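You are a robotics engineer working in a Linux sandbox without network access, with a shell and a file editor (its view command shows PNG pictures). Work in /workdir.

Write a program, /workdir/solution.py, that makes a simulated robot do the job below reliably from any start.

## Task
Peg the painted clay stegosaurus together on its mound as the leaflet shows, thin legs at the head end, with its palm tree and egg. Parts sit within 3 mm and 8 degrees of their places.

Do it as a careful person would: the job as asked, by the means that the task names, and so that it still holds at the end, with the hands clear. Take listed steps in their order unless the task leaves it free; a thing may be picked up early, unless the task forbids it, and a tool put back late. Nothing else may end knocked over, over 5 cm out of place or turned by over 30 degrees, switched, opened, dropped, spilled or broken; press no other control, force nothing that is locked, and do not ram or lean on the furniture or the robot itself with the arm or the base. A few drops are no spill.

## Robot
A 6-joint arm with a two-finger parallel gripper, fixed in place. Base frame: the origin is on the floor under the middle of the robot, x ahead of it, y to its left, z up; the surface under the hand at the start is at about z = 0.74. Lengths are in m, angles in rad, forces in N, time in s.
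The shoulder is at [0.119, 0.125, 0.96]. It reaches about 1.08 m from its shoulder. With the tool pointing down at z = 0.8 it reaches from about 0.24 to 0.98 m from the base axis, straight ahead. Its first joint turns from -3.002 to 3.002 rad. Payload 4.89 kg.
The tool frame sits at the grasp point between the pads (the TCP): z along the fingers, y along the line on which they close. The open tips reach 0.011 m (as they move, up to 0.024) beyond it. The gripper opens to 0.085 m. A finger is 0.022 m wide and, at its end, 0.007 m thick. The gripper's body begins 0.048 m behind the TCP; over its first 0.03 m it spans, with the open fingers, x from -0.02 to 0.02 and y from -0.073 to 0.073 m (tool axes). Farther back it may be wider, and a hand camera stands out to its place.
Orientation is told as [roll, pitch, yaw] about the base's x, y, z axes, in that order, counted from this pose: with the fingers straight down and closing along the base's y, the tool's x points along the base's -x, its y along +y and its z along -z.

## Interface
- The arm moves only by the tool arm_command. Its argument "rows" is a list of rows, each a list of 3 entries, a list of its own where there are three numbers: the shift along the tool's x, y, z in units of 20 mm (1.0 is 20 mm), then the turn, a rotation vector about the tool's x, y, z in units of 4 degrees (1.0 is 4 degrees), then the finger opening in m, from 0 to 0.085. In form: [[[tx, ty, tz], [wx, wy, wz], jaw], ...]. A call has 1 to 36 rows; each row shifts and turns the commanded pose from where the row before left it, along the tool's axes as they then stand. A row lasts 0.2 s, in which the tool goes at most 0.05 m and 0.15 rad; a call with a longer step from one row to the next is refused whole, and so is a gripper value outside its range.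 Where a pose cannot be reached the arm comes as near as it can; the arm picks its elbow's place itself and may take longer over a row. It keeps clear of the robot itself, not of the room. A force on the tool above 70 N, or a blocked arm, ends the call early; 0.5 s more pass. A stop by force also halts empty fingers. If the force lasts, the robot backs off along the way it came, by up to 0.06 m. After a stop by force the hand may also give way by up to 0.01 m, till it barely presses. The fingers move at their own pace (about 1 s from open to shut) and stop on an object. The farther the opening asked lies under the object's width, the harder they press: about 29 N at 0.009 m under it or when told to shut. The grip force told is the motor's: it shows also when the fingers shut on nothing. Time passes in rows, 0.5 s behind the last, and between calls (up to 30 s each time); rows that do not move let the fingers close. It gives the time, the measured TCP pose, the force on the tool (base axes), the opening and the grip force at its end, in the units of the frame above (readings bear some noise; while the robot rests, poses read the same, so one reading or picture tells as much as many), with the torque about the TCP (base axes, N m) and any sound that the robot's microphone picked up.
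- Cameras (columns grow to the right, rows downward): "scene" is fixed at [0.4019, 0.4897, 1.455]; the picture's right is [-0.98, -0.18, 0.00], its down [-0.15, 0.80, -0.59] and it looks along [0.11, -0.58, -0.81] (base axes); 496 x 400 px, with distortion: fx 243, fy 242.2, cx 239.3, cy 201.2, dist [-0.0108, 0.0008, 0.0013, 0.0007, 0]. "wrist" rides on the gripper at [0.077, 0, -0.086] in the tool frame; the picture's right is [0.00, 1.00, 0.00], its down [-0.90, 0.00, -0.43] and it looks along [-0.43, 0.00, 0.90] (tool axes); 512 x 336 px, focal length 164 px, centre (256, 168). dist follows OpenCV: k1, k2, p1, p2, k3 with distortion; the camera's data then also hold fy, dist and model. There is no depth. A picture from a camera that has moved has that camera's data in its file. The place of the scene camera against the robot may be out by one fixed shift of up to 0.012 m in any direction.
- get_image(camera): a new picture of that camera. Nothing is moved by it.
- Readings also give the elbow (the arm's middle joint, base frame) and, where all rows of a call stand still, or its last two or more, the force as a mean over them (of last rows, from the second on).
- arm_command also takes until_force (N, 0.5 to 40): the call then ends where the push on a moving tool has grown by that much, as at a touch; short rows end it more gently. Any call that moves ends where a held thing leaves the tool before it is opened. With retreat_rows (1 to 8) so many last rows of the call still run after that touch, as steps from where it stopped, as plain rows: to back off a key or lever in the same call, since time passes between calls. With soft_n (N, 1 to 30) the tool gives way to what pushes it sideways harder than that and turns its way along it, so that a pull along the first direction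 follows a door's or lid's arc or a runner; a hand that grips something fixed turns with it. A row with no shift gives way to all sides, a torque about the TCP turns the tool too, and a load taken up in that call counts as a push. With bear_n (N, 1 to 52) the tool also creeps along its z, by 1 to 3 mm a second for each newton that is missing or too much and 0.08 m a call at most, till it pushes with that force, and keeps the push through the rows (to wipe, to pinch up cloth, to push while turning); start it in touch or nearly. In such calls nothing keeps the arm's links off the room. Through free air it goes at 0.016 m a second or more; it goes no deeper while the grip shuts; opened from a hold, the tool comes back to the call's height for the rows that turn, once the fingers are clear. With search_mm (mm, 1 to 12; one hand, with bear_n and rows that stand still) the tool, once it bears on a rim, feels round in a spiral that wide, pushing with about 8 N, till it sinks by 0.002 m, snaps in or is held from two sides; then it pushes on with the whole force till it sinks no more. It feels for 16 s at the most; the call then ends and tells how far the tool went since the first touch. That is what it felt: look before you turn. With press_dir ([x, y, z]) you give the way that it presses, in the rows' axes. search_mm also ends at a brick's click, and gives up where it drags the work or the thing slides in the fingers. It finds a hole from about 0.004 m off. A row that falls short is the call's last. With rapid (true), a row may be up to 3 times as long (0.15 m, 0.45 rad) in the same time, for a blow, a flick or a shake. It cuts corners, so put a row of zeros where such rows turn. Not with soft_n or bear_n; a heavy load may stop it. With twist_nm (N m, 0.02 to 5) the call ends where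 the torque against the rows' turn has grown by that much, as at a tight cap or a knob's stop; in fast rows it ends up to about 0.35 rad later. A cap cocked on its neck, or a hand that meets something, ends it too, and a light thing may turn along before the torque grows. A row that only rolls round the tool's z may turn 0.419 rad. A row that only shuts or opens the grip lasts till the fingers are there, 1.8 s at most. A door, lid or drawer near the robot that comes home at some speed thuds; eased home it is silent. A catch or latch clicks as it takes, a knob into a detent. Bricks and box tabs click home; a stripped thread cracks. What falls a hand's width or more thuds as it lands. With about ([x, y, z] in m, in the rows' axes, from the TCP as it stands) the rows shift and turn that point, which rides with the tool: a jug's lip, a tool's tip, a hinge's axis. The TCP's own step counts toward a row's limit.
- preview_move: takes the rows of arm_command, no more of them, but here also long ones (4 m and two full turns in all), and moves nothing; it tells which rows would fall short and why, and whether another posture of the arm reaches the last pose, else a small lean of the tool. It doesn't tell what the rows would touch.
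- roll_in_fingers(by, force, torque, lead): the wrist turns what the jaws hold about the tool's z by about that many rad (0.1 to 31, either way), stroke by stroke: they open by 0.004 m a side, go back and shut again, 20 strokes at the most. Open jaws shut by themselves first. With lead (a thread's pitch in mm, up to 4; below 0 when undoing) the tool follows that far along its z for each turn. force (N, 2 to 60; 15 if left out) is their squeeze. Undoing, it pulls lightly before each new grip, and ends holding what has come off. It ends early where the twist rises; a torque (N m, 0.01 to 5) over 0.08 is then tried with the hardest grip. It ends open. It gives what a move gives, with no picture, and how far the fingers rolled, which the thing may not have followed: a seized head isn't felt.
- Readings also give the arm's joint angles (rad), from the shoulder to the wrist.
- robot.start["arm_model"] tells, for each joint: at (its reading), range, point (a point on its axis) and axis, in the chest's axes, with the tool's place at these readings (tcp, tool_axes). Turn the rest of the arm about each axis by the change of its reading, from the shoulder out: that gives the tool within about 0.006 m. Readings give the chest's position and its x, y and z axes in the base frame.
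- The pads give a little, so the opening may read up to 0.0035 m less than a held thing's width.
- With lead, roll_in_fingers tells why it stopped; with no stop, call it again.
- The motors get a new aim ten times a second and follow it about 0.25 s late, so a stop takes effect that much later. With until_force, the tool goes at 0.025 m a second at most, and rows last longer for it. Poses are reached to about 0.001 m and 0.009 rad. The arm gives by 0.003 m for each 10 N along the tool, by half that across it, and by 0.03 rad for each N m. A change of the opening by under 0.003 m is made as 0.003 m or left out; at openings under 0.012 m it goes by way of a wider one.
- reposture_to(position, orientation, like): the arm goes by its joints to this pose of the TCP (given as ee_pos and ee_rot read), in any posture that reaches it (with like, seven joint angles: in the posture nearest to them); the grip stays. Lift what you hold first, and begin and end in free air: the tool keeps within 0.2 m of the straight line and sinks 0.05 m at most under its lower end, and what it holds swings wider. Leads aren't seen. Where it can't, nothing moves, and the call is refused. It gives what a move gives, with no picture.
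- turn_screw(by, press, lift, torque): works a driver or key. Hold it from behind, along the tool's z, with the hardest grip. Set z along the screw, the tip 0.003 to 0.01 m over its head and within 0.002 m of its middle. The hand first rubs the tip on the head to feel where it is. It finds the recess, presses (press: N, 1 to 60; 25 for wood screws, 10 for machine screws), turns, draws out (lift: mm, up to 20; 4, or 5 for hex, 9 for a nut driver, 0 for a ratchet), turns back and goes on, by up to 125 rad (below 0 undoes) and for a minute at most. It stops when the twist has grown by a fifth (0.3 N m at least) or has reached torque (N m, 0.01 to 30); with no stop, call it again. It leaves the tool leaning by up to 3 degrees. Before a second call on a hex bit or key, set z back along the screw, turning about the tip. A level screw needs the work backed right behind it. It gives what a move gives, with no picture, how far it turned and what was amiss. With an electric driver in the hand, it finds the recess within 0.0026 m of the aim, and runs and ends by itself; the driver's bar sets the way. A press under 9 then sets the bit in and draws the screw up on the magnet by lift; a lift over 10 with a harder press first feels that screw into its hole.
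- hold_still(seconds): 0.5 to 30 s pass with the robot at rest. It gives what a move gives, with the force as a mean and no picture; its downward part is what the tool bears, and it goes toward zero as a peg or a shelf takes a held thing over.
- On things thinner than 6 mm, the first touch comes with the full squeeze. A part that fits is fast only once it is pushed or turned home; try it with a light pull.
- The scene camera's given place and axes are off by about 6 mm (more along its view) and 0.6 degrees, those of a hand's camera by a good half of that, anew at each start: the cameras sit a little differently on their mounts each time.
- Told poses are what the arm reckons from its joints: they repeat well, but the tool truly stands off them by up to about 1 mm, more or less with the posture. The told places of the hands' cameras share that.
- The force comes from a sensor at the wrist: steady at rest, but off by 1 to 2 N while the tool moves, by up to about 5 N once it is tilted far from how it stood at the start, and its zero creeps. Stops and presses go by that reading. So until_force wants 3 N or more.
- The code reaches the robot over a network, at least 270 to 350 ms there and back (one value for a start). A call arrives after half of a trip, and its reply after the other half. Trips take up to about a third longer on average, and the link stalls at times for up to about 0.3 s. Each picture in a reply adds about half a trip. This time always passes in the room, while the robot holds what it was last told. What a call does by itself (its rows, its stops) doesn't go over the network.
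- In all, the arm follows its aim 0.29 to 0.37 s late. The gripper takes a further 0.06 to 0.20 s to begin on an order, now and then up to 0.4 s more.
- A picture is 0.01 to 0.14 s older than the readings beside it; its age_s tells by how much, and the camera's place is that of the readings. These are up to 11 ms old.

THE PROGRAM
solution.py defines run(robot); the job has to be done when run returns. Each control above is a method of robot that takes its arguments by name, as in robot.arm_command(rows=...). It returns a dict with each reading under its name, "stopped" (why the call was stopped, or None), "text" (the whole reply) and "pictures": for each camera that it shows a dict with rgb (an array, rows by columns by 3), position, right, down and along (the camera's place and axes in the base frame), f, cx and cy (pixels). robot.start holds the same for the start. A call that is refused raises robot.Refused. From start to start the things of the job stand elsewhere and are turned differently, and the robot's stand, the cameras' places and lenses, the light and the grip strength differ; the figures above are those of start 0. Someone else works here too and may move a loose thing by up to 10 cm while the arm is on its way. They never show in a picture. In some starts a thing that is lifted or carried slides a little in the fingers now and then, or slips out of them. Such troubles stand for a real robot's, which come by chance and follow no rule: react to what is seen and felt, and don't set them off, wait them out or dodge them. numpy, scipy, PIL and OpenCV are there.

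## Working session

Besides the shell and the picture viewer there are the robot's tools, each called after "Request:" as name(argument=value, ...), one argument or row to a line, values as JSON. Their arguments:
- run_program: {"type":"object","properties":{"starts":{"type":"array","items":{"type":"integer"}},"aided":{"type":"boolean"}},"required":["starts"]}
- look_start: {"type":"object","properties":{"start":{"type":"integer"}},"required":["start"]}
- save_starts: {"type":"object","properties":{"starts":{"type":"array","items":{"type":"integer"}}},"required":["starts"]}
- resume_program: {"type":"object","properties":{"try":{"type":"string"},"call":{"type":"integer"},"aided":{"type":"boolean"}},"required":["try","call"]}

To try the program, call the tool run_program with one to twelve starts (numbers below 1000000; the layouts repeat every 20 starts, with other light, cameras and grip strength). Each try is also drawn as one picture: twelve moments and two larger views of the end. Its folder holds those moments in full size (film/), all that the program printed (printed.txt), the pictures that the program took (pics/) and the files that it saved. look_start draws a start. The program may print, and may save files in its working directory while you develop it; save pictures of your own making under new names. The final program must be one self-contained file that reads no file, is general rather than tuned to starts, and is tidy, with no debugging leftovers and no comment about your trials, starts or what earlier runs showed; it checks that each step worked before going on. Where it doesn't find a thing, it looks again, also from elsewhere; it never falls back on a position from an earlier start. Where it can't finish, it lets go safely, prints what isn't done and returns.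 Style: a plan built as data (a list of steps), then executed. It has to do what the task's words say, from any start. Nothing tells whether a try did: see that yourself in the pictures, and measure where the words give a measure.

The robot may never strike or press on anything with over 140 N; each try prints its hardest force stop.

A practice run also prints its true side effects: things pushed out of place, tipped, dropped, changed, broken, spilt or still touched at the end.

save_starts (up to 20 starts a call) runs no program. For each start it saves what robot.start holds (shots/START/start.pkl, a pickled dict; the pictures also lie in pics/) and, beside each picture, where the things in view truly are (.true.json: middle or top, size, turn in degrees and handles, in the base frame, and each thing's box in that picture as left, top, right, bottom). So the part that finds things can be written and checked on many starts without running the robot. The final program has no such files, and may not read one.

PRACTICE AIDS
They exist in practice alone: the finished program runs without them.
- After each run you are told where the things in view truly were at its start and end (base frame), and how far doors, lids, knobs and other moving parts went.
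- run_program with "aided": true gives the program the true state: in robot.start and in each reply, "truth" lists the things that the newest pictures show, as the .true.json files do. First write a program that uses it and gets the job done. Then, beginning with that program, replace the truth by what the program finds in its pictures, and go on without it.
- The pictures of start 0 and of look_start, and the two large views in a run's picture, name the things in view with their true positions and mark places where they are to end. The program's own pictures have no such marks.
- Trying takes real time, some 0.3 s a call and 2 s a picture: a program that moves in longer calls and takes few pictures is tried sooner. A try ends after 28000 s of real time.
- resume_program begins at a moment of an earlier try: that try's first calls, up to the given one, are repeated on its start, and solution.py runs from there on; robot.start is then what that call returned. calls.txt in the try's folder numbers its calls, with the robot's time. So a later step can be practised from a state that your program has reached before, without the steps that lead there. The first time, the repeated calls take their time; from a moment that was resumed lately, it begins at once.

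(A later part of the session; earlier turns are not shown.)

```bash
cd /workdir && cat src/j_job.py
```

```text
# ---------------------------------------------------------------------------------------------
# The job
# ---------------------------------------------------------------------------------------------

OVERVIEWS = [(0.65, 0.1, 1.06), (0.72, 0.1, 1.12), (0.55, -0.2, 1.1), (0.55, 0.4, 1.1)]
CEILING = 1.1
TRAVEL_GAP = 12 * MM
SNUG, PROUD = 1.3 * MM, 2.2 * MM
TRIES, JAMS = 16, 3


class Unfinished(Exception):
    """The job cannot go on."""


class Retry(Exception):
    """This try at a step has failed."""


def clear_of(thing, tool, opening):
    """The tool's pose once the finger tips have slid off the thing."""
    out = way_out(tool)
    tips = (apply(tool, box_corners(finger_boxes(opening))) @ out).min()
    return shifted(tool, out * ((apply(thing.pose, thing.kind.points) @ out).max() - tips + TRAVEL_GAP))


class Job:
    """Carries out the plan.

    held: the part in the hand, with its pose on the tool. grasp: how it is held. taken: that part as it stood before.
    lost_at: where a part was last known that has to be found again. jams: how often a peg would not go in.
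    """

    def __init__(self, robot):
        self.arm = Arm(robot)
        self.scene = self.held = self.grasp = self.taken = self.lost_at = None
        self.jams = 0

    # Moving about

    def travel(self, goal, opening=None, first=()):
        """Go up, across at the lowest clear height, and down; first are legs to begin with."""
        arm = self.arm
        start = first[-1][0] if first else arm.aim
        boxes = hand_boxes(arm.width)
        if opening is not None:
            arm.jaw = opening
            boxes = np.concatenate([boxes, finger_boxes(opening)])
        obstacles = self.scene.obstacles()
        length, angle = separation(start, goal)
        height = max(start[2, 3], goal[2, 3])
        for T in between(start, goal, np.linspace(0, 1, int(max(length / 0.01, angle / 0.12)) + 2)):
            while height < CEILING and obstacles.gaps(at_height(T, height), boxes, self.held).min() < TRAVEL_GAP:
                height += 5 * MM
        up, over = (within_reach(at_height(T, height)) for T in (start, goal))
        legs = [(up, 0.02), (over, CARRY if self.held else FAST), (goal, 0.015)]
        if not arm.follow(list(first) + legs):
            arm.follow([], rest=4)
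            self.check_hold()
            self.rise(0.03)
            raise Retry("the arm was stopped on its way")

    def rise(self, height):
        self.arm.follow([(shifted(self.arm.aim, Z * height), 0.012)])

    def look(self):
        view = self.arm.look()
        if self.held:
            view.held = [Thing(self.held.kind, view.tool @ self.held.pose)]
        return view

    def look_at(self, point, yaw=0.0, pitch=0.0, distance=0.1):
        """A picture with the point before the open fingers, from farther off if the hand needs the room.

        The angles are in degrees; with no yaw the camera looks across the board.
        """
        obstacles, boxes = self.scene.obstacles(), hand_boxes(WIDE_OPEN)
        tool = tool_pose(point, heading(self.scene.board.frame) + yaw * DEG, pitch * DEG) @ pose((-0.025, 0, -distance))
        while tool[2, 3] < CEILING and (obstacles.gaps(tool, boxes).min() < TRAVEL_GAP + 5 * MM
                                        or lowest(tool, box_corners(boxes)) < self.scene.unknown_height()):
            tool = tool @ pose(-Z * 0.01)
        self.travel(within_reach(tool), WIDE_OPEN)
        return self.look()

    # Looking things over

    def scan(self, height):
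        """Pictures of the whole board, from this height over it."""
        board = self.scene.board
        ends = np.linspace(-1, 1, 5) * (board.half_size[1] - 0.08)
        places = [apply(board.frame, (0.025, y, height)) for y in ends]
        if np.linalg.norm(places[-1] - self.arm.pose[:3, 3]) < np.linalg.norm(places[0] - self.arm.pose[:3, 3]):
            places.reverse()
        views = []
        for place in places:
            self.travel(tool_pose(place, heading(board.frame)), WIDE_OPEN)
            views.append(self.look())
        return views

    def find_board(self):
        self.arm.jaw = WIDE_OPEN
        for place in OVERVIEWS:
            self.arm.follow([(at_height(self.arm.aim, place[2]), FAST), (tool_pose(place), FAST)])
            view = self.look()
            self.arm.camera.tint = hand_tint(view)
            board = find_board(view)
            if board:
                self.arm.camera.tint = wood_tint(view, board)
                return board
        raise Unfinished("the board was not found")

    def survey(self):
        """Find the board, the mound and the parts, and calibrate the camera on the mound."""
        scene = self.scene = Scene(self.find_board())
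        for height, least in [(0.19, 0.05), (0.16, 0.07), (0.23, 0.06)]:
            views = self.scan(height)
            sightings = [(find_mound(view, scene.floor + MOUND_HEIGHT), view) for view in views]
            sightings = [(T, view) for T, view in sightings if T is not None]
            if not sightings:
                continue
            T, _ = min(sightings, key=lambda item: np.linalg.norm(item[0][:3, 3] - item[1].eye[:3, 3]))
            scene.loose, scene.fixed = [], {"mound": Thing(MOUND, T)}
            scene.add_standing(views)
            close = [self.look_at(T[:3, 3], yaw, pitch, least + more)
                     for yaw, pitch, more in [(90, 0, 0), (90, -20, 0.06), (0, -25, 0.04), (0, 0, 0),
                                              (-90, -20, 0.06), (-90, 0, 0)]]
            T, misfit = calibrate(self.arm.camera, close + views, T)
            if misfit < 0.5:
                scene.board.frame[2, 3] = T[2, 3] - MOUND_HEIGHT
                scene.loose, scene.fixed = [], {"mound": Thing(MOUND, T)}
                scene.add_standing(views + close)
                self.seek()
                scene.add_racks()
                return
        raise Unfinished("the mound was not made out")

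    def seek(self):
        """Look for the missing parts: where one was lost, then all over, and closely wherever their paint shows."""
        scene, lost_at, self.lost_at = self.scene, self.lost_at, None
        for height in (None, 0.19, 0.16):
            if not scene.missing() or height is None and lost_at is None:
                continue
            views = self.scan(height) if height else self.look_around(lost_at, 0.12)
            for kind in scene.missing():
                for place in scene.suspects(kind, views)[:4 if height else 2]:
                    if kind in scene.missing():
                        near = not height and np.linalg.norm((place - lost_at)[:2]) < 0.035
                        score, part = scene.make_out(kind, views if near else self.look_around(place, 0.1), place)
                        if score > GOOD_LIKENESS:
                            scene.loose.append(part)

    def look_around(self, point, distance):
        return [self.look_at(point, yaw, -10, distance) for yaw in (-60, 0, 60)]

    # Taking and leaving a part

    def forget(self, part, why):
        self.lost_at = part.middle
        raise Retry(f"the {part.kind.name} {why}")

    def remeasure(self, part):
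        """Measure a part anew from where the hand is; False if it is no longer there."""
        view = self.look()
        alone = self.scene.measure(part, [view], 1.5)
        if alone.support < SOME_SUPPORT:
            return False
        if np.linalg.norm(apply(alone.pose, part.kind.middle) - part.middle) > 2.5 * MM:
            part.pose, part.views = alone.pose, []
        part.views.append(view)
        part.pose = self.scene.measure(part, part.views, 1, REACHES[1:]).pose
        self.scene.settle(part)
        return True

    def go_down(self, part, grasp):
        """Bring the open fingers round a part; False if they met something, or the part has gone."""
        arm, target = self.arm, part.pose @ grasp.pose
        out, above = way_out(target), clear_of(part, target, grasp.width)
        if not self.scene.lies(part):
            return arm.feel([shifted(above, -out * 5 * MM), target], TOUCH + 1) and self.remeasure(part)
        if not arm.feel([shifted(above, -out * 5 * MM), shifted(target, out * 4 * MM)], TOUCH + 1):
            return False
        if arm.feel([shifted(target, -out * 2 * MM)], TOUCH, MM):
            return arm.follow([(target, SLOW)])
        tips = [lowest(arm.pose, box_corners(finger_boxes(width))) for width in (arm.width, grasp.width)]
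        return arm.follow([(shifted(arm.aim, out * (max(tips[0] - tips[1], 0) + 1.3 * MM)), SLOW)])

    def close_on(self, part, grasp):
        """Go down to the part and grip it; False, with the hand clear again, if that fails."""
        arm = self.arm
        self.travel(clear_of(part, part.pose @ grasp.pose, grasp.width), pick_opening(grasp))
        if not self.remeasure(part):
            return False
        if self.go_down(part, grasp):
            closing = arm.pose[:3, 1]
            aside = (part.pose @ grasp.pose - arm.pose)[:3, 3] @ closing * closing
            if np.linalg.norm(aside) > 0.6 * GRID:
                arm.follow([(shifted(arm.aim, np.round(aside / GRID) * GRID), SLOW)])
            self.grasp = grasp
            arm.grip(grasp.width - 10 * MM)
            if self.grips():
                in_hand = inverse(arm.pose) @ part.pose
                in_hand[1, 3] -= apply(in_hand, grasp.point)[1]
                self.held, self.taken = Thing(part.kind, in_hand, standing=part.standing), part
                return True
            arm.grip(pick_opening(grasp))
        arm.follow([(clear_of(part, arm.aim, grasp.width), 0.012)])
        return False

    def pick(self, part, grasp):
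        """Take a loose part; gives the first leg of the way up."""
        taken = self.close_on(part, grasp)
        self.scene.loose.remove(part)
        if not taken:
            self.forget(part, "was not where it had been seen")
        return shifted(self.arm.aim, Z * (part.kind.sunk + 4 * MM)), SLOW

    def grips(self):
        return abs(self.arm.width - self.grasp.width) < (3.5 + 0.04 * self.grasp.width / MM) * MM

    def check_hold(self):
        if self.held and not self.grips():
            kind, self.held = self.held.kind, None
            self.forget(Thing(kind, pose((*self.arm.pose[:2, 3], self.scene.floor))), "slipped out")

    def let_go(self):
        """Open the fingers and slide them off the part, which is given as it was left."""
        arm = self.arm
        part, self.held = Thing(self.held.kind, arm.pose @ self.held.pose), None
        arm.grip(release_opening(self.grasp))
        arm.follow([(clear_of(part, arm.aim, self.grasp.width), 0.012)])
        return part

    def set_down(self, T, first=()):
        """Lower the held part to this pose till it or the hand touches, and leave it there to be found again."""
        arm, held = self.arm, self.held
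        goal = T @ inverse(held.pose)
        self.travel(shifted(goal, Z * (held.kind.sunk + 15 * MM)), first=first)
        widths = arm.width, release_opening(self.grasp)
        hand, opened = (lowest(goal, box_corners(hand_boxes(width))) for width in widths)
        foot = min(hand, lowest(T, held.kind.points))
        goal = shifted(goal, -Z * np.clip(foot - self.scene.floor, 0, 0.02))
        arm.follow([(shifted(goal, Z * 4 * MM), 4 * MM), (shifted(goal, -Z * 4 * MM), MM)], until_force=TOUCH)
        self.rise(max(foot - opened + 2 * MM, 0))
        self.lost_at = self.let_go().middle

    def put_back(self):
        """Leave the held part where it was taken from."""
        scene, taken = self.scene, self.taken
        for slot in scene.free_slots(taken)[:1] if taken.standing and taken.kind.stand else []:
            on_seat = inverse(scene.seat(slot)) @ taken.pose
            if np.linalg.norm(on_seat[:3, 3]) < 5 * MM and self.peg(slot, Way(self.grasp, heading(on_seat), 0.0)):
                self.lost_at = taken.middle
                return
        self.set_down(taken.pose)

    # A part that has fallen

    def sweep(self, part, start, end, press, force):
        """Move a part with the shut fingers: they come down till they touch, press this much, and go to the end."""
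        arm = self.arm
        self.travel(shifted(start, Z * 0.02), 0.0)
        arm.follow([(shifted(start, Z * 6 * MM), 4 * MM), (shifted(start, -Z * 5 * MM), MM)], until_force=TOUCH)
        level = shifted(arm.aim, -Z * press)
        arm.follow([(level, MM), (at_height(end, level[2, 3]), 2 * MM)], until_force=force)
        arm.follow([(shifted(arm.aim, Z * 8 * MM), MM), (shifted(arm.aim, Z * 0.03), 0.012)])
        self.scene.loose.remove(part)
        self.lost_at = part.middle + (end - start)[:3, 3] / 2

    def way_to_rack(self, part):
        """A free hole of a rack and a way to stand a lying part in it; None if there is no room for that."""
        grasps = list(low_grasps(self.scene, part))
        ways = ((slot, choose_way(self.scene, slot, part, grasps)) for slot in self.scene.free_slots(part))
        return next(((slot, way) for slot, way in ways if way), None)

    def set_upright(self, step, part):
        """Bring a part nearer to standing free: roll it over, stand it in a rack, or lay it where there is room."""
        scene, kind = self.scene, part.kind
        stroke = choose_stroke(scene, part)
        if stroke:
            return self.sweep(part, *stroke, press=4 * MM, force=25)
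        racking = self.way_to_rack(part) if kind.stand else None
        if racking:
            slot, way = racking
            self.lost_at = scene.seat(slot)[:3, 3] + Z * kind.middle[2]
            return self.peg(slot, way, [self.pick(part, way.grasp)])

        def helps(option):
            laid = Thing(kind, option[1])
            return self.way_to_rack(laid) if kind.stand else not needs_rolling(laid) or choose_stroke(scene, laid)

        scene.loose.remove(part)
        options = list(islice(rests(scene, part, low_grasps(scene, part), heading(scene.seat(step))), 0, 60, 5))
        grasp, rest = next(chain(filter(helps, options), options), (None, None))
        scene.loose.append(part)
        if grasp:
            return self.set_down(rest, [self.pick(part, grasp)])
        shove = choose_shove(scene, part)
        if shove:
            return self.sweep(part, *shove, press=-1.5 * MM, force=TOUCH + 1)
        raise Unfinished(f"there is no room for the hand at the {step.name}")

    # One step

    def sight(self, step):
        """Measure the part in the hand and its host, in one picture; False if the host is not to be seen."""
        view = self.arm.look()
        self.held.pose = fit_held(self.held, view)
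        view.held = [Thing(self.held.kind, view.tool @ self.held.pose)]
        return self.scene.measure_host(step, [view]) or self.scene.find_host(step, [view])

    def peg(self, step, way, first=()):
        """Carry the held part to its hole, put it in and let go; False, with the part still held, if it won't go in."""
        self.travel(entry(self.scene, step, way, step.hover) @ inverse(self.held.pose), first=first)
        for offset in SEARCH:
            self.check_hold()
            if not self.sight(step):
                break
            pegging = Pegging(self.arm, self.scene, self.held, step, way, offset)
            if pegging.enter() and pegging.drive_home():
                pegging.straighten()
                self.let_go()
                return True
            pegging.back_out()
        return False

    def push_on(self, step):
        """Take hold of a part that stands out of its hole, and drive it home."""
        scene, part = self.scene, self.scene.fixed[step.name]
        way = choose_way(scene, step, part, upright_grasps(part.kind), [heading(inverse(scene.seat(step)) @ part.pose)])
        if way and self.close_on(part, way.grasp):
            del scene.fixed[step.name]
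            Pegging(self.arm, scene, self.held, step, way).drive_home()
            scene.fixed[step.name] = part
            self.let_go()

    def confirm(self, step, views):
        """Check by eye that a part is home. In doubt it is looked at from the side, and pushed on if it stands out.

        A level peg that has wedged feels like one that is home, so it is held to the closer limit.
        """
        part = self.scene.fixed[step.name]
        out = self.scene.stand_off(step, views)
        for attempt in range(3):
            if out is not None and out < (SNUG if step.level else PROUD):
                return True
            if attempt:
                self.push_on(step)
            part.views = [self.look_at(part.middle, yaw, -30, 0.06) for yaw in (-35, 35)]
            out = self.scene.stand_off(step, part.views)
            if out is None:
                del self.scene.fixed[step.name]
                self.forget(part, "did not stay")
        return out < PROUD

    def attempt(self, step):
        """Do a step, or else what has to come first: find its part, and set that upright."""
        scene = self.scene
        if self.held:
            self.put_back()
        if self.lost_at is not None or step.kind not in [part.kind for part in scene.loose]:
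            self.seek()
        parts = [part for part in scene.loose if part.kind is step.kind]
        if not parts:
            raise Unfinished(f"the {step.name} was not found")
        part = min(parts, key=lambda part: (part.standing, np.linalg.norm(part.middle - scene.seat(step)[:3, 3])))
        way = choose_way(scene, step, part, upright_grasps(part.kind)) if part.standing else None
        if way is None:
            self.set_upright(step, part)
            return
        lift = self.pick(part, way.grasp)
        if not self.peg(step, way._replace(skew=choose_skew(scene, step)), [lift]):
            self.jams += 1
            self.put_back()
            if step is PLAN[0]:  # While the mound is bare, it may have been moved.
                self.survey()
            raise Retry(f"the {step.name} would not go in")
        seat = scene.fixed[step.host].home @ step.seat @ step.sag @ turn(Z * way.spin)
        scene.fixed[step.name] = Thing(step.kind, seat)
        self.confirm(step, [self.look()])

    def carry_out(self, step):
        self.jams = 0
        for _ in range(TRIES):
            if step.name in self.scene.fixed or self.jams == JAMS:
                break
            try:
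                self.attempt(step)
            except Retry as trouble:
                print(f"{step.name}: {trouble}")
        if step.name not in self.scene.fixed:
            raise Unfinished(f"the {step.name} could not be put in place")

    # The end

    def inspect(self):
        """Look the finished model over from the side; gives the steps whose parts are not home.

        The body hides the legs, but stands at its height only if they are home.
        """
        middle = self.scene.fixed["body"].middle
        views = [self.look_at(middle + shift * self.scene.board.frame[:3, 1], yaw, -35, 0.06)
                 for shift, yaw in [(-0.09, 25), (0, 0), (0.06, -25)]]
        amiss = []
        for step in (step for step in PLAN if step.kind not in (THIN_LEG, THICK_LEG)):
            try:
                if step.host not in self.scene.fixed or not self.confirm(step, views):
                    amiss.append(step)
            except Retry as trouble:
                print(f"{step.name}: {trouble}")
                amiss.append(step)
        return amiss

    def withdraw(self):
        """Put back what is still held, and take the hand up out of the way."""
        if self.held:
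            try:
                self.put_back()
            except Exception:
                self.arm.feel([at_height(self.arm.aim, self.scene.floor)], TOUCH)
                if self.held:
                    self.let_go()
        self.arm.follow([(at_height(self.arm.aim, max(self.arm.pose[2, 3], 1.0)), 0.02)])


def run(robot):
    job, amiss = Job(robot), []
    try:
        job.survey()
        for _ in range(2):
            for step in PLAN:
                job.carry_out(step)
            amiss = job.inspect()
            if all(step.name in job.scene.fixed for step in PLAN):
                break
    except Exception as trouble:
        print(f"Stopped: {trouble}.")
    job.withdraw()
    undone = [step.name for step in PLAN if step in amiss or not job.scene or step.name not in job.scene.fixed]
    print("Not done: " + ", ".join(undone) if undone else "The stegosaurus is complete.")
```

```bash
cd /workdir && cp -r src dev/src_038 && cat src/i_peg.py src/f_plan.py && cat dev/t41.py && cat dev/fin.py
```

```text
# ---------------------------------------------------------------------------------------------
# Putting a peg in its hole
# ---------------------------------------------------------------------------------------------

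FAST, CARRY, SLOW = 0.04, 0.03, 0.005
TOUCH, LEAD_IN = 3.0, 5.0

# Where to try next, in mm across the way in, when a peg meets the rim of its hole.
SEARCH = [(0, 0), (0, 0), (1.4, 0), (-1.4, 0), (0, 1.3), (0, -1.3), (2.8, 0), (-2.8, 0),
          (1.4, 1.3), (-1.4, 1.3), (1.4, -1.3), (-1.4, -1.3)]


class Pegging:
    """One go at a hole with the held part. Its progress is told as the way that is left to the seat."""

    def __init__(self, arm, scene, held, step, way, offset=(0, 0)):
        self.arm, self.scene, self.held, self.step, self.way = arm, scene, held, step, way
        self.inward = scene.seat(step)[:3, :3] @ step.way
        first = Z if step.level else unit(np.cross(arm.pose[:3, 1], self.inward))
        self.shift = (offset[0] * first + offset[1] * np.cross(self.inward, first)) * MM
        self.tip, self.nudge, self.free = apply(held.pose, step.tip), np.zeros(6), arm.force
        self.bearable = 2.0 if step.level else 1.0 if 0 < step.short < 3 * MM else np.inf

    def tool(self, left):
        return shifted(entry(self.scene, self.step, self.way, left), self.shift) @ inverse(self.held.pose)

    def left(self):
        return (apply(self.tool(0), self.tip) - apply(self.arm.pose, self.tip)) @ self.inward

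    def resistance(self):
        return (self.free - self.arm.force) @ self.inward

    def advance(self, lefts, force, pace=4 * MM):
        return self.arm.feel([nudged(self.tool(left), self.nudge) for left in lefts], force, pace)

    def line_up(self):
        """Bring the peg's tip onto the hole's axis, just before the mouth; False if it met something."""
        going = True
        for left in self.step.depth + np.array((4.4, 3.3, 2.2) if self.step.level else (6.5, 4.3, 2.2)) * MM:
            going = going and self.advance([left], TOUCH)
            correction = whole_steps(self.arm.pose, self.tool(left), self.tip, self.inward)
            self.nudge += correction
            self.nudge[:3] += self.inward * np.round((self.left() - left) / GRID) * GRID * going
            if not correction.any():
                break
        self.free = self.arm.force
        return going

    def enter(self):
        """True once the tip has passed the mouth."""
        depth = self.step.depth
        if self.line_up():
            self.advance([depth + MM, depth - 2 * MM, depth - 4.5 * MM], LEAD_IN, 3 * MM)
        return self.left() < depth - 2.5 * MM and self.resistance() < self.bearable

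    def drive_home(self):
        """True once the part is felt to be home, or is so near that it drops there when it is let go."""
        step = self.step
        obstacles = self.scene.obstacles(host=self.scene.fixed[step.host])
        room = obstacles.gaps(self.tool(step.short), hand_boxes(release_opening(self.way.grasp)))[1]
        cramped = room < 0.5 * MM and not step.level
        stop = max(2 * MM, step.short + (2 * MM - room if cramped else 0))
        self.advance([np.clip(step.depth - 7 * MM, stop, max(self.left(), stop)), stop], LEAD_IN)
        if self.left() > stop + 2.5 * MM:
            return False
        if cramped or step.short:
            return self.resistance() < self.bearable
        for beyond in (1.5, 3, 4.5):
            if not self.advance([-beyond * MM], LEAD_IN, 2 * MM) or self.resistance() > 1.8:
                return self.left() < min(4.5 * MM, step.depth - 4 * MM)
        return False

    def straighten(self):
        """The tail is loose in its socket; the peg that is in it draws it into line and back against the body."""
        host = self.scene.fixed[self.step.host]
        if host.kind is TAIL:
            ahead, side = host.home[:3, :2].T
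            steps = np.round(((host.home - host.pose) @ self.step.seat)[:3, 3] @ side / GRID)
            self.arm.feel([shifted(self.arm.aim, (steps * side + 2 * ahead) * GRID)], TOUCH, MM)

    def back_out(self):
        lefts = [left for left in (self.step.depth - 7 * MM, self.step.depth - 2 * MM) if left > self.left()]
        self.arm.follow([(nudged(self.tool(left), self.nudge), SLOW) for left in lefts + [self.step.hover]])
# ---------------------------------------------------------------------------------------------
# The plan, in the order of the leaflet
# ---------------------------------------------------------------------------------------------

class Step:
    """Put a part of this kind on its host: seat and way are in the host's frame.

    depth: how far the peg goes in.
    short: how far from its seat the part is let go, where the host bears no push; with 0 it is pushed home.
    sag: the degrees by which the part hangs down once it is let go.
    lean: the degrees by which it is set toward the head, to stand upright on a host that sags.
    """

    def __init__(self, name, kind, host, seat, yaw=0.0, way=-Z, depth=12.0, short=0.0, sag=0.0, lean=0.0):
        self.name, self.kind, self.host, self.way = name, kind, host, way
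        self.depth, self.short = depth * MM, short * MM
        self.seat = flat_pose(*np.array(seat) * MM, yaw) @ turn(Y * lean * DEG, Z * self.depth * 0.7)
        reach = kind.points @ way
        self.tip = kind.points[reach > reach.max() - 0.1 * MM].mean(0)
        self.level = way[2] == 0
        self.hover = self.depth + (5 if self.level else 14) * MM
        self.sag = turn(np.cross(way, Z) * sag * DEG, self.tip)


PLAN = [
    Step("front right leg", THIN_LEG, "mound", (30, -15.5, -12)),
    Step("hind right leg", THICK_LEG, "mound", (-30, -15.5, -12)),
    Step("front left leg", THIN_LEG, "mound", (30, 15.5, -12)),
    Step("hind left leg", THICK_LEG, "mound", (-30, 15.5, -12)),
    Step("body", BODY, "mound", (0, 0, 33.8), depth=10),
    Step("head", HEAD, "body", (72.4, 0, 3.2), way=-X, depth=16.6, sag=2),
    Step("tail", TAIL, "body", (-73.2, 0, 3.1), way=X, depth=16.1, sag=2.3),
    Step("front yellow plate", YELLOW_PLATE, "body", (52, 0, 36), depth=14.4),
    Step("front orange plate", ORANGE_PLATE, "body", (27, 0, 43.2)),
    Step("red plate", RED_PLATE, "body", (0, 0, 45)),
    Step("hind orange plate", ORANGE_PLATE, "body", (-27, 0, 43.2)),
    Step("hind yellow plate", YELLOW_PLATE, "body", (-52, 0, 36), depth=14.4),
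    Step("inner tail spike", SPIKE, "tail", (-48.5, 0, 4.1), depth=16.6, short=2, lean=2.5),
    Step("outer tail spike", SPIKE, "tail", (-76.5, 0, 4.1), depth=12.5, short=2, lean=3.5),
    Step("egg", EGG, "mound", (75, 36, -7), depth=7),
    Step("palm trunk", TRUNK, "mound", (-82, -43, -12)),
    Step("palm crown", CROWN, "palm trunk", (0, 0, 112), depth=9),
]
import pickle,glob,sys,numpy as np
from vis import *
np.set_printoptions(precision=1,suppress=True,linewidth=200)
for f in sorted(sum([glob.glob('/workdir/runs/%s*/shots.pkl'%a) for a in sys.argv[1:]],[])):
    S=pickle.load(open(f,'rb'))
    ins=[s for s in S if s['step']=='' and s['scene'] and 'palm crown' in s['scene']['placed']][:3]
    if len(ins)<3: continue
    s=ins[-1]; cam=Camera(s['cam'][0]); cam.error=s['cam'][1]; cam.tint=s['cam'][2]
    V=[View(x['pic'],cam,x['w']) for x in ins]
    th={n:Thing([k for k in CONTENTS if k.name==kn][0],T) for n,(kn,T) in s['scene']['placed'].items() if kn not in('mound','rack')}
    tr=sorted([t for x in ins[:1] for t in x['truth'] if 'spike' in t['name']],key=lambda t:-t['centre'][1])
    o=f.split('/')[-2]
    for n,t in zip(('inner tail spike','outer tail spike'),tr):
        p=th[n]; T0=pose(p.pose[:3,3])
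        r=fit(SPIKE,T0,V,(1,1,2,8,8,.01),frame=T0@pose(Z*8*MM),others=[q for q in th.values() if q is not p])
        o+='  %s lean(x,y)=%s true %d'%(n[:5],r.pose[:2,2]/DEG,t['tilt'])
    tl=[t for t in ins[0]['truth'] if 'dinosaur tail' in t['name']]
    print(o,'tail',tl and tl[0]['tilt'])
import pickle,glob,sys,numpy as np
# last known truth of placed things per run
for f in sorted(sum([glob.glob('/workdir/runs/%s*/shots.pkl'%a) for a in sys.argv[1:]],[])):
    S=pickle.load(open(f,'rb')); last=None
    for s in S:
        if s['truth'] and len([t for t in s['truth'] if 'spike' in t['name'] and t['centre'][2]>.81])>0 and s['step'] in('palm crown','palm trunk','egg'): last=s['truth']
    if not last: print(f); continue
    g=lambda k:sorted([t for t in last if k in t['name'] and t['centre'][2]>.8],key=lambda t:-t['centre'][1])
    fm=lambda t:'%d,%d,%d t%d'%(*[round(c*1e3) for c in t['centre']],t['tilt'])
    print(f.split('/')[-2][4:],'B',[fm(t)+' y%s'%t['yaw'] for t in g('body')],'T',[fm(t)+' y%s'%t['yaw'] for t in g('dinosaur tail')],'S',[fm(t) for t in g('spike')],'P',[t['tilt'] for t in g('plate')])
```

```bash
cd /workdir && cat src/g_scene.py
```

```text
# ---------------------------------------------------------------------------------------------
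# What is known of the table, and what the hand has to keep clear of
# ---------------------------------------------------------------------------------------------

GOOD_SUPPORT, SOME_SUPPORT, GOOD_LIKENESS = 0.55, 0.35, 0.6


class Obstacles:
    """Points on things, and the ground: the table, the board, and what the work stands on."""

    def __init__(self, points, ground, level):
        self.points, self.ground, self.level = points, ground, level
        self.ground_points = np.vstack([np.zeros((0, 3))] + [apply(thing.pose, thing.kind.skin) for thing in ground])

    def gaps(self, tool, boxes, held=None):
        """How far the hand, with the wrist and what it holds, is from things and from the ground at this pose."""
        corners, joints = apply(tool, box_corners(boxes)), wrist_joints(tool)
        feet = np.vstack([corners, joints - Z * HOUSING_RADIUS]
                         + ([apply(tool @ held.pose, held.kind.points)] if held else []))
        gaps = []
        for points in (self.points, self.ground_points):
            points = points[points[:, 2] > feet[:, 2].min() - 0.02]
            high = points[points[:, 2] > joints[:, 2].min() - HOUSING_RADIUS - 0.02]
            points = apply(inverse(tool), points)
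            gaps.append(min(box_clearance(boxes, points),
                            np.linalg.norm(high[:, None] - joints, axis=2).min(initial=1) - HOUSING_RADIUS,
                            held.kind.gap(apply(inverse(held.pose), points)) if held else np.inf))
        if gaps[1] < 6 * MM:
            gaps += [thing.kind.gap(apply(inverse(thing.pose), corners)) for thing in self.ground]
        return np.array([gaps[0], min(*gaps[1:], (feet[:, 2] - self.level(feet)).min())])


class Scene:
    """The board, the loose parts, and by name what is fixed: the mound, the racks and the pegged parts."""

    def __init__(self, board):
        self.board, self.loose, self.fixed, self.slots = board, [], {}, []

    @property
    def floor(self):
        return self.board.frame[2, 3]

    def ground_level(self, points, margin=0.008):
        """The height of the board under points that lie over it, or within the margin; else that of the table."""
        return np.where(self.board.holds(points, margin), self.floor, self.floor - BOARD_THICKNESS)

    def things(self, but=()):
        return [thing for thing in self.loose + list(self.fixed.values()) if thing not in but]

    def parts(self, but=()):
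        return [thing for thing in self.things(but) if thing.kind in CONTENTS]

    def missing(self):
        """The kinds that are not all known, each with the number that lacks."""
        known = [thing.kind for thing in self.things()]
        return {kind: CONTENTS.count(kind) - known.count(kind) for kind in CONTENTS
                if CONTENTS.count(kind) > known.count(kind)}

    def unknown_height(self):
        """How high a missing part may reach."""
        heights = [kind.points[:, 2].max() for kind in self.missing()]
        return self.floor + (MOUND_HEIGHT + max(heights) if heights else 0)

    def seat(self, step):
        return self.fixed[step.host].pose @ step.seat

    def obstacles(self, but=(), host=None):
        """A host counts as ground. A leaning fence behind the board stands for the leaflet."""
        depth, length = self.board.half_size
        fence = apply(self.board.frame, [[depth + 0.02 + 0.4 * z, y, z] for z in np.arange(0, 0.2, 0.01)
                                         for y in np.arange(-length, length, 0.01)])
        parts = self.parts(but=[*but, host])
        return Obstacles(np.vstack([fence] + [apply(part.pose, part.kind.skin) for part in parts]),
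                         self.things(but=[*but, *parts]), self.ground_level)

    def measure(self, part, views, slack, reaches=REACHES):
        """Fit a loose part; slack is in mm."""
        spin = 0.01 if part.kind.symmetry == 0 else 2 * slack
        spread, floor = (slack, slack, slack, 2 * slack, 2 * slack, spin), -np.inf
        if part.standing:
            spread, floor = (slack, slack, 0.2, 0.05, 0.05, spin), self.floor + part.kind.stand + part.kind.sunk + MM
        return fit(part.kind, part.pose, views, spread, frame=part.pose @ pose(part.kind.middle), reaches=reaches,
                   floor=floor, others=self.parts(but=[part]))

    def lies(self, part):
        return not part.standing and part not in self.fixed.values()

    def settle(self, part):
        if self.lies(part):
            levels = self.floor + np.array([-BOARD_THICKNESS, 0, RACK_HEIGHT, MOUND_HEIGHT])
            part.pose = settled(part.kind, part.pose, levels)

    def measure_host(self, step, views):
        """Measure what a part goes into; False if the pictures show that it is not where it was."""
        host = self.fixed[step.host]
        result = fit(host.kind, host.home, views, host.kind.play, frame=host.home, others=self.parts(but=[host]))
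        if result.support > 0.4:
            host.pose = result.pose
        return result.support > 0.3 or result.seen < 10

    def find_host(self, step, views):
        """Search round about for a host that has slid, and take along what stands with it; False if it is not seen."""
        host = self.fixed[step.host]
        work = [thing for thing in self.fixed.values() if (thing.kind.name == "rack") == (host.kind.name == "rack")]

        def tried(shift):
            others = [Thing(part.kind, shifted(part.pose, shift)) for part in self.parts(but=[host]) if part in work]
            result = fit(host.kind, shifted(host.home, shift), views, (4, 4, 0.05, 0.01, 0.01, 2), others=others,
                         reaches=WIDE_REACHES)
            return result.support * (result.seen >= 10) - 8 * np.linalg.norm(shift), result.pose

        shifts = block(range(-24, 25, 4), range(-24, 25, 4), [0])
        merit, T = max(map(tried, shifts), key=lambda item: item[0])
        if merit < 0.4:
            return False
        change = T @ inverse(host.home)
        for thing in work:
            thing.pose, thing.home = change @ thing.pose, change @ thing.home
        return True

    def stand_off(self, step, views):
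        """How far a pegged part stands out of its hole; None if the pictures do not show it there."""
        part = self.fixed[step.name]
        self.measure_host(step, views)
        seat = self.seat(step) @ step.sag
        home = seat @ turn(Z * heading(inverse(self.fixed[step.host].home @ step.seat) @ part.home))
        spread = (*(0.7 + 2.5 * abs(step.way)), 2, 2, 2 if part.kind.symmetry else 0.01)
        result = min((fit(part.kind, home, views, spread, frame=seat, others=self.parts(but=[part]),
                          first=-step.way * out * MM) for out in (0, 6)), key=lambda result: result.misfit)
        if result.support < 0.4 or angle_between(result.pose[:3, 2], home[:3, 2]) > 12 * DEG:
            return None
        part.pose = result.pose
        return (home - result.pose)[:3, 3] @ seat[:3, :3] @ step.way

    def free_masks(self, views):
        """Per view, the pixels that neither the hand nor a known part takes up."""
        known = [points for thing in self.parts() for points in thing.solids()]
        return [1 - (view.hand_mask() | view.cover(known, grow=1)) for view in views]

    def candidates(self, kind, views, count):
        """Standing parts of this kind that the pictures may show, each with its support, the surest first."""
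        rest = pose(Z * (self.floor + kind.stand))
        guesses = propose(kind, rest, self.floor + kind.stand + kind.sunk, self.board, views,
                          self.free_masks(views), count)
        if kind.symmetry == 1:
            guesses += [turn(Z * np.pi, apply(T, kind.paint_middle)) @ T for T in guesses]
        found = []
        for T in guesses:
            middle = apply(T, kind.middle)
            near = sorted((view for view in views if view.sees(middle[None])[0]),
                          key=lambda view: np.linalg.norm(view.eye[:3, 3] - middle))[:3]
            result = self.measure(Thing(kind, T, standing=True), near, 4, reaches=WIDE_REACHES)
            found.append((result.support, Thing(kind, result.pose, near, standing=True)))
        return sorted(found, key=lambda item: -item[0])

    def is_free(self, point):
        return all(part.kind.gap(apply(inverse(part.pose), point[None])) > 2 * MM for part in self.parts())

    def add_standing(self, views):
        """Note the missing parts that these pictures show standing."""
        for kind, wanted in self.missing().items():
            for support, part in self.candidates(kind, views, wanted + 3):
                if support > GOOD_SUPPORT and kind in self.missing() and self.is_free(part.middle):
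                    self.loose.append(part)

    def add_racks(self):
        """A rack runs along the board under each row of parts that stand sunk."""
        rows = {}
        for part in sorted(self.loose, key=lambda part: part.middle[0]):
            if part.standing and part.kind.stand:
                T = inverse(shifted(self.board.frame, Z * RACK_HEIGHT)) @ part.pose
                rows.setdefault(next((x for x in rows if abs(x - T[0, 3]) < 0.015), T[0, 3]), []).append((part.kind, T))
        for number, slots in enumerate(rows.values()):
            self.fixed[f"rack {number}"] = Thing(rack_kind(slots), shifted(self.board.frame, Z * RACK_HEIGHT))
            self.slots += [(f"rack {number}", kind, T) for kind, T in slots]

    def free_slots(self, part):
        """Steps that stand a part in a free hole of a rack, the nearest first."""
        kind, depth = part.kind, part.kind.sunk / MM
        steps = [Step(kind.name, kind, rack, (*T[:2, 3] / MM, -depth), heading(T), depth=depth, short=depth / 2.4)
                 for rack, owner, T in self.slots if rack_hole(owner) == rack_hole(kind)]
        steps = [step for step in steps if all(np.linalg.norm((other.middle - self.seat(step)[:3, 3])[:2]) > 0.015
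                                               for other in self.parts(but=[part]))]
        return sorted(steps, key=lambda step: np.linalg.norm(self.seat(step)[:3, 3] - part.middle))

    def suspects(self, kind, views):
        """Places on and around the board that show unexplained paint of this kind, the likeliest first."""
        places, suits = [], []
        for view, mask in zip(views, self.free_masks(views)):
            for place, _, suit in zip(*blobs(view, mask, kind, self.floor + 0.01)):
                x, y, _ = apply(inverse(self.board.frame), place)
                depth, length = self.board.half_size
                if suit > 0 and -depth - 0.2 < x < depth + 0.04 and abs(y) < length + 0.15:
                    places.append(place)
                    suits.append(suit)
        places, suits, found = np.array(places).reshape(-1, 3), np.array(suits), []
        near = np.linalg.norm(places[:, None] - places, axis=2) < 0.035
        while suits.any():
            group = near[(near @ suits).argmax()] * suits
            found.append(group @ places / group.sum())
            suits = suits * (group == 0)
        return found

    def make_out(self, kind, views, near):
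        """The part of this kind that close pictures show near a point, any way up, and its likeness."""
        masks = self.free_masks(views)
        middle = locate(kind, views, masks, near)
        if middle is None:
            return 0.0, None
        parts = []
        for rotations in tumbles(kind):
            guesses = [pose(middle) @ R @ pose(-kind.paint_middle) for R in rotations]
            guesses.sort(key=lambda T: -likeness(kind, T, views, masks))
            parts += [Thing(kind, T, views) for T in guesses[:4]]
        for part, slack in product(parts, (5, 3)):
            part.pose = self.measure(part, views, slack, WIDE_REACHES).pose
        parts += [part for support, part in self.candidates(kind, views, 3) if support > GOOD_SUPPORT]

        def score(part):
            seen = likeness(kind, part.pose, views, masks) + self.measure(part, views, 1, REACHES[2:]).support
            sunk = self.ground_level(part.middle, -0.01) - lowest(part.pose, kind.points)
            return seen / 2 - 0.2 * ramp(sunk, 2 * MM, 8 * MM) + 0.02 * part.pose[2, 2] + 0.03 * part.standing

        best, part = max(((score(part), part) for part in parts), key=lambda item: item[0])
        if kind.rolls:
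            part = self.with_true_roll(part, views)
        self.settle(part)
        return best, part

    def with_true_roll(self, part, views):
        """A long round part looks much the same on its back, so every turn about its length is tried."""
        kind = part.kind
        guesses = [part.pose @ turn(X * roll * DEG, kind.grip_point) for roll in range(0, 360, 15)]
        fits = [fit(kind, T, views, (3, 3, 3, 5, 6, 3), frame=T @ pose(kind.grip_point), others=self.parts())
                for T in guesses]
        T = min(fits, key=lambda one: one.misfit + (0.3 * eyes_missed(one.pose, views) if kind is HEAD else 0)).pose
        if abs(roll_of(T)) > 18 * DEG or abs(T[2, 0]) > 4 * DEG or abs(T[2, 3] - self.floor) > 3.5 * MM:
            return Thing(kind, T, views)
        part = Thing(kind, flat_pose(*T[:2, 3], self.floor, heading(T)), views, standing=True)
        part.pose = self.measure(part, views, 3).pose
        return part
```

```bash
cd /workdir && cat src/h_ways.py
```

```text
# ---------------------------------------------------------------------------------------------
# Choosing how to hold a part
# ---------------------------------------------------------------------------------------------

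# The tool's pose on a part, the part's point between the pads, and its width there.
Grasp = namedtuple("Grasp", "pose point width")

# A way to do a step: the grasp, the part's turn on its seat, and its skew on entering.
Way = namedtuple("Way", "grasp spin skew")


def pick_opening(grasp):
    return min(grasp.width + 15 * MM, WIDE_OPEN)


def release_opening(grasp):
    return max(grasp.width + 8 * MM, 16 * MM)


def crowding(gaps):
    """What it costs to have the hand this near to things and to the ground."""
    if gaps.min() < 0.5 * MM:
        return np.inf
    return np.maximum(np.array([5.5, 2.5]) - gaps / MM, 0) @ (0.7, 1.5)


def upright_grasps(kind):
    """Grasps of a standing part, each with a cost: upright and central ones are cheapest.

    The camera has to look at a peg that sticks out sideways.
    """
    yaws = np.arange(0, 360, {0: 15, 8: 45}.get(kind.symmetry, 180)) * DEG
    pegs = [piece.points.mean(0) for piece in kind.pieces if piece.paint == "peg"]
    for yaw, pitch, slide, higher in product(yaws, (0, -8, 8, -16, 16, -24, 24), (0, -3, 3), (0, 1.5)):
        tool = (tool_pose(kind.grip_point + Z * higher * MM, yaw, pitch * DEG)
                @ pose((slide * MM, 0, kind.overlap - tip_reach(kind.width))))
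        if not kind.rolls or all((peg - kind.grip_point) @ tool[:3, 0] > 0 for peg in pegs):
            yield abs(pitch) / 8 + abs(slide) / 3 + higher / 2, Grasp(tool, kind.grip_point, kind.width)


def entry(scene, step, way, left):
    """The part's pose on its way in, with this much left to go."""
    skew = way.skew * ramp(left, step.depth - 7 * MM, step.depth - 2 * MM)
    return scene.seat(step) @ pose(-step.way * left) @ turn(Z * skew, step.tip) @ turn(Z * way.spin)


def choose_skew(scene, step):
    """The least skew with which a part passes its neighbours on a level way in."""
    if not step.level:
        return 0.0
    points = scene.obstacles(host=scene.fixed[step.host]).points

    def gap(skew):
        poses = [entry(scene, step, Way(None, 0.0, skew), left) for left in np.linspace(0, step.hover, 10)]
        return min(min(step.kind.gap(apply(inverse(T), points)) for T in poses), 3 * MM)

    return max(np.array([0, 3, -3, 6, -6, 8, -8]) * DEG, key=gap)


def choose_way(scene, step, part, grasps, spins=None):
    """The cheapest grasp that leaves the hand room both where the part is and where it goes; None if none does."""
    kind, seat = step.kind, scene.seat(step)
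    obstacles = scene.obstacles(but=[part], host=scene.fixed[step.host])
    if spins is None:
        count = kind.symmetry or (4 if part.standing else 12)
        spins = np.arange(count) * 2 * np.pi / count + (0 if kind.symmetry else heading(inverse(seat) @ part.pose))
    options = []
    for (cost, grasp), spin in product(grasps, spins):
        there, here = seat @ pose(-step.way * step.short) @ turn(Z * spin) @ grasp.pose, part.pose @ grasp.pose
        (yaw, lean), (first_yaw, _) = yaw_and_lean(there), yaw_and_lean(here)
        if max(abs(yaw), abs(first_yaw)) < MAX_YAW and np.linalg.norm(lean) < MAX_LEAN:
            cost += (3 if part.standing else 0.3) * abs(yaw - first_yaw) + 0.3 * abs(yaw) + 0.01 * yaw
            cost += 0.8 * abs(np.sin(2 * (yaw - heading(seat)))) + 8 * ramp(np.linalg.norm(lean), 0.5, 1.1) ** 2
            options.append((cost, grasp, spin, here, there))
    least, best = np.inf, None
    for cost, grasp, spin, here, there in sorted(options, key=lambda option: option[0]):
        if cost > least:
            break
        if reachable(here) and reachable(there):
            total = cost + crowding(obstacles.gaps(there, hand_boxes(release_opening(grasp))))
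            if total < least:
                total += crowding(obstacles.gaps(here, hand_boxes(pick_opening(grasp))))
            if total < least:
                least, best = total, Way(grasp, spin, 0.0)
    return best


# ---------------------------------------------------------------------------------------------
# Choosing how to set a fallen part upright
# ---------------------------------------------------------------------------------------------

# How far a lying part's grip point may lie inside the pads, in mm from their tips and from their lower sides.
INSETS = [(6, 11), (4, 11), (4, 7), (4, 4), (2.7, 11), (2.7, 2.7), (2, 11), (2, 2), (1.5, 1.5)]


def holds(kind):
    """Where the fingers can close on a part: a cost, the point between them, their line and the width."""
    axis = X if kind.rolls else Z
    angles = np.arange(0, 360, 15 if kind.rolls else {0: 15, 2: 90, 8: 45}[kind.symmetry]) * DEG
    alongs = (0, -0.3, 0.3) if kind.radius > 0.035 else (0, -0.9) if kind.symmetry == 2 else [0]
    for along, angle in product(alongs, angles):
        ring = kind.skin[abs((kind.skin - kind.grip_point) @ axis - along * kind.radius) < 4.5 * MM]
        closing = apply(turn(axis * angle), Y)
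        reach = ring @ closing
        near, far = ring[reach < reach.min() + 0.5 * MM].mean(0), ring[reach > reach.max() - 0.5 * MM].mean(0)
        askew = abs((far - near) @ np.cross(axis, closing)) if kind.rolls else 0.0
        if askew < 9 * MM:
            yield 3 * abs(along) + askew / (4 * MM), (near + far) / 2, closing, np.ptp(reach)
    if kind.stand and kind.radius < 0.035:
        for closing in (Z, -Z):
            yield 8, kind.middle, closing, np.ptp(kind.points[:, 2])


def low_grasps(scene, part):
    """Grasps of a part that lies any way up, as deep as the ground lets the fingers go, each with a cost."""
    obstacles = scene.obstacles(but=[part])
    pitches = range(-20, 21, 10) if part.kind.rolls else range(-60, 61, 5)
    for (cost, point, closing, width), pitch in product(holds(part.kind), pitches):
        across = part.pose[:3, :3] @ closing
        if abs(across[2]) > 0.55:
            continue
        down = -unit(Z - across * across[2])
        aimed = pose(apply(part.pose, point), np.c_[np.cross(across, down), across, down]) @ turn(Y * pitch * DEG)
        boxes = np.concatenate([hand_boxes(pick_opening(Grasp(None, point, width))), finger_boxes(width)])
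        for tip, side in INSETS if reachable(aimed) else []:
            tool = aimed @ pose((np.sign(aimed[2, 0]) * (11 - side) * MM, 0, tip * MM - tip_reach(width)))
            if (side == 11 or abs(pitch) > 15) and obstacles.gaps(tool, boxes).min() > 0.8 * MM:
                yield (cost + (pitch / 30) ** 2 + 8 * across[2] ** 2 + 6 / tip + 2 / side,
                       Grasp(inverse(part.pose) @ tool, point, width))
                break


def free_places(scene, part):
    """Places on the board with much room around them, the best first."""
    points = np.vstack([apply(thing.pose, thing.kind.skin[::4]) for thing in scene.things(but=[part])])
    places = scene.board.points[10::20, 10::20].reshape(-1, 3)
    to_edge = (scene.board.half_size - abs(apply(inverse(scene.board.frame), places)[:, :2])).min(1)
    room = np.minimum(np.linalg.norm(places[:, None, :2] - points[:, :2], axis=2).min(1), to_edge + 0.01)
    merit = np.minimum(room, part.kind.radius + 0.04) - 0.03 * np.linalg.norm(places - ARM_BASE, axis=1)
    return [places[index] for index in np.argsort(-merit)[:12] if room[index] > 0.6 * part.kind.radius]


def needs_rolling(part):
    return part.kind in (HEAD, TAIL) and abs(roll_of(part.pose)) > 40 * DEG


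def rests(scene, part, grasps, yaw):
    """Grasps, each with a pose on the board at which to leave the part; yaw is the heading that is wanted.

    It is left as upright as the hand allows, flat if it stands only in a hole, and as it lay if it has to be rolled.
    """
    kind, options = part.kind, []
    wanted = roll_of(part.pose) if needs_rolling(part) else 0.0
    for (cost, grasp), angle in product(grasps, np.arange(-175, 181, 5) * DEG):
        closing = grasp.pose[:3, 1]
        T = turn(X * angle) if kind.rolls else turn(swing(closing, X)) @ turn(closing * angle)
        steepness = -(T @ grasp.pose)[2, 2]
        if steepness > np.cos(MAX_LEAN):
            foot, middle = lowest(T, kind.points), apply(T, kind.middle)
            fall = max(foot - lowest(T @ grasp.pose, box_corners(hand_boxes(release_opening(grasp)))) + MM, 0)
            miss = (middle[2] - foot) / (0.5 * MM) if kind.stand else abs(angle - wanted) / (4 * DEG)
            T = shifted(T, -middle * (1, 1, 0) + Z * (fall - foot))
            options.append((cost + miss + fall / (3 * MM) - steepness, grasp, T))
    obstacles, places = scene.obstacles(but=[part]), free_places(scene, part)
    for _, grasp, T in sorted(options, key=lambda option: option[0])[:30]:
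        for turned, place in product((0, 45, -45, 90, -90, 180), places):
            rest = flat_pose(*place, yaw + turned * DEG) @ T
            over = shifted(rest @ grasp.pose, Z * 8 * MM)
            held = Thing(kind, inverse(grasp.pose))
            if reachable(over) and obstacles.gaps(over, hand_boxes(release_opening(grasp)), held).min() > 7 * MM:
                yield grasp, rest


def choose_stroke(scene, part):
    """Where the shut fingers begin and end a stroke that rolls a head or tail toward its belly; None without room."""
    kind, roll = part.kind, roll_of(part.pose)
    middle, radius = apply(part.pose, kind.grip_point), kind.width / 2
    if not needs_rolling(part) or abs(middle[2] - radius - scene.floor) > 6 * MM:
        return None
    obstacles = scene.obstacles(but=[part])
    for sign in (-np.sign(roll), np.sign(roll))[:2 if abs(roll) > 160 * DEG else 1]:
        way = sign * unit(np.cross(part.pose[:3, 0], Z))
        yaw = (np.arctan2(way[1], way[0]) + np.pi / 2) % np.pi - np.pi / 2
        start = tool_pose(middle - way * 8 * MM + Z * (radius + tip_reach(0)), yaw)
        end = shifted(start, way * 2 * radius * min(abs(roll), 70 * DEG))
        rolled = [shifted(part.pose, way * share * (radius * abs(roll) + 5 * MM) + Z * 5 * MM) for share in (0.5, 1)]
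        if all(reachable(tool) and scene.board.holds(apply(T, kind.middle), -0.02)
               and obstacles.gaps(tool, hand_boxes(0), Thing(kind, inverse(tool) @ T)).min() > 2 * MM
               for tool, T in zip((start, end), rolled)):
            return start, end
    return None


def shove_starts(part, way):
    """Poses of the shut fingers behind a part that is to be pushed this way, each with its gap to the part."""
    skin, left = apply(part.pose, part.kind.skin), np.cross(Z, way)
    along, across = (skin - part.middle) @ way, (skin - part.middle) @ left
    for lean, aside, quarter, behind in product((0, 15, 30), (0, -9, 9), (np.pi / 2, 0), (11, 15, 19)):
        yaw = (np.arctan2(way[1], way[0]) + quarter + np.pi / 2) % np.pi - np.pi / 2
        tool = turn(left * lean * DEG) @ tool_pose(Z * tip_reach(0), yaw)
        back = along[abs(across - aside * MM) < 11 * MM].min()
        tool = shifted(tool, part.middle + way * (back - behind * MM) + left * aside * MM)
        height = skin[:, 2].min() + 2.5 * MM - lowest(tool, box_corners(finger_boxes(0)))
        yield shifted(tool, Z * height), (behind - 9) * MM


def choose_shove(scene, part):
    """Where the shut fingers begin and end a push that takes a hemmed-in part to more room; None if none does."""
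    kind, shares = part.kind, np.linspace(0, 1, 6)
    others, everything = scene.obstacles(but=[part]), scene.obstacles()
    points = np.vstack([others.points, others.ground_points])
    points = points[points[:, 2] > lowest(part.pose, kind.points) + 2 * MM]

    def crowd(shift):
        return np.exp(-np.linalg.norm((points - part.middle - shift)[:, :2], axis=1) / 0.02).sum()

    def slides_freely(shift):
        gaps = [kind.gap(apply(inverse(part.pose), points - shift * share)) for share in shares]
        levels = scene.ground_level(part.middle + np.outer(shares, shift), -kind.radius)
        return min(gaps) > min(gaps[0], 0) - MM and np.ptp(levels) == 0

    shifts = [apply(turn(Z * angle * DEG), X * length) for angle in range(0, 360, 15) for length in (0.025, 0.05)]
    for shift in sorted(shifts, key=crowd):
        if crowd(shift) < 0.9 * crowd(0) and slides_freely(shift):
            for start, gap in shove_starts(part, unit(shift)):
                tools = [shifted(start, (shift + unit(shift) * gap) * share) for share in shares]
                if everything.gaps(start, hand_boxes(0)).min() > 1.5 * MM and all(
                        reachable(tool) and others.gaps(tool, hand_boxes(0)).min() > MM for tool in tools):
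                    return start, tools[-1]
    return None
```

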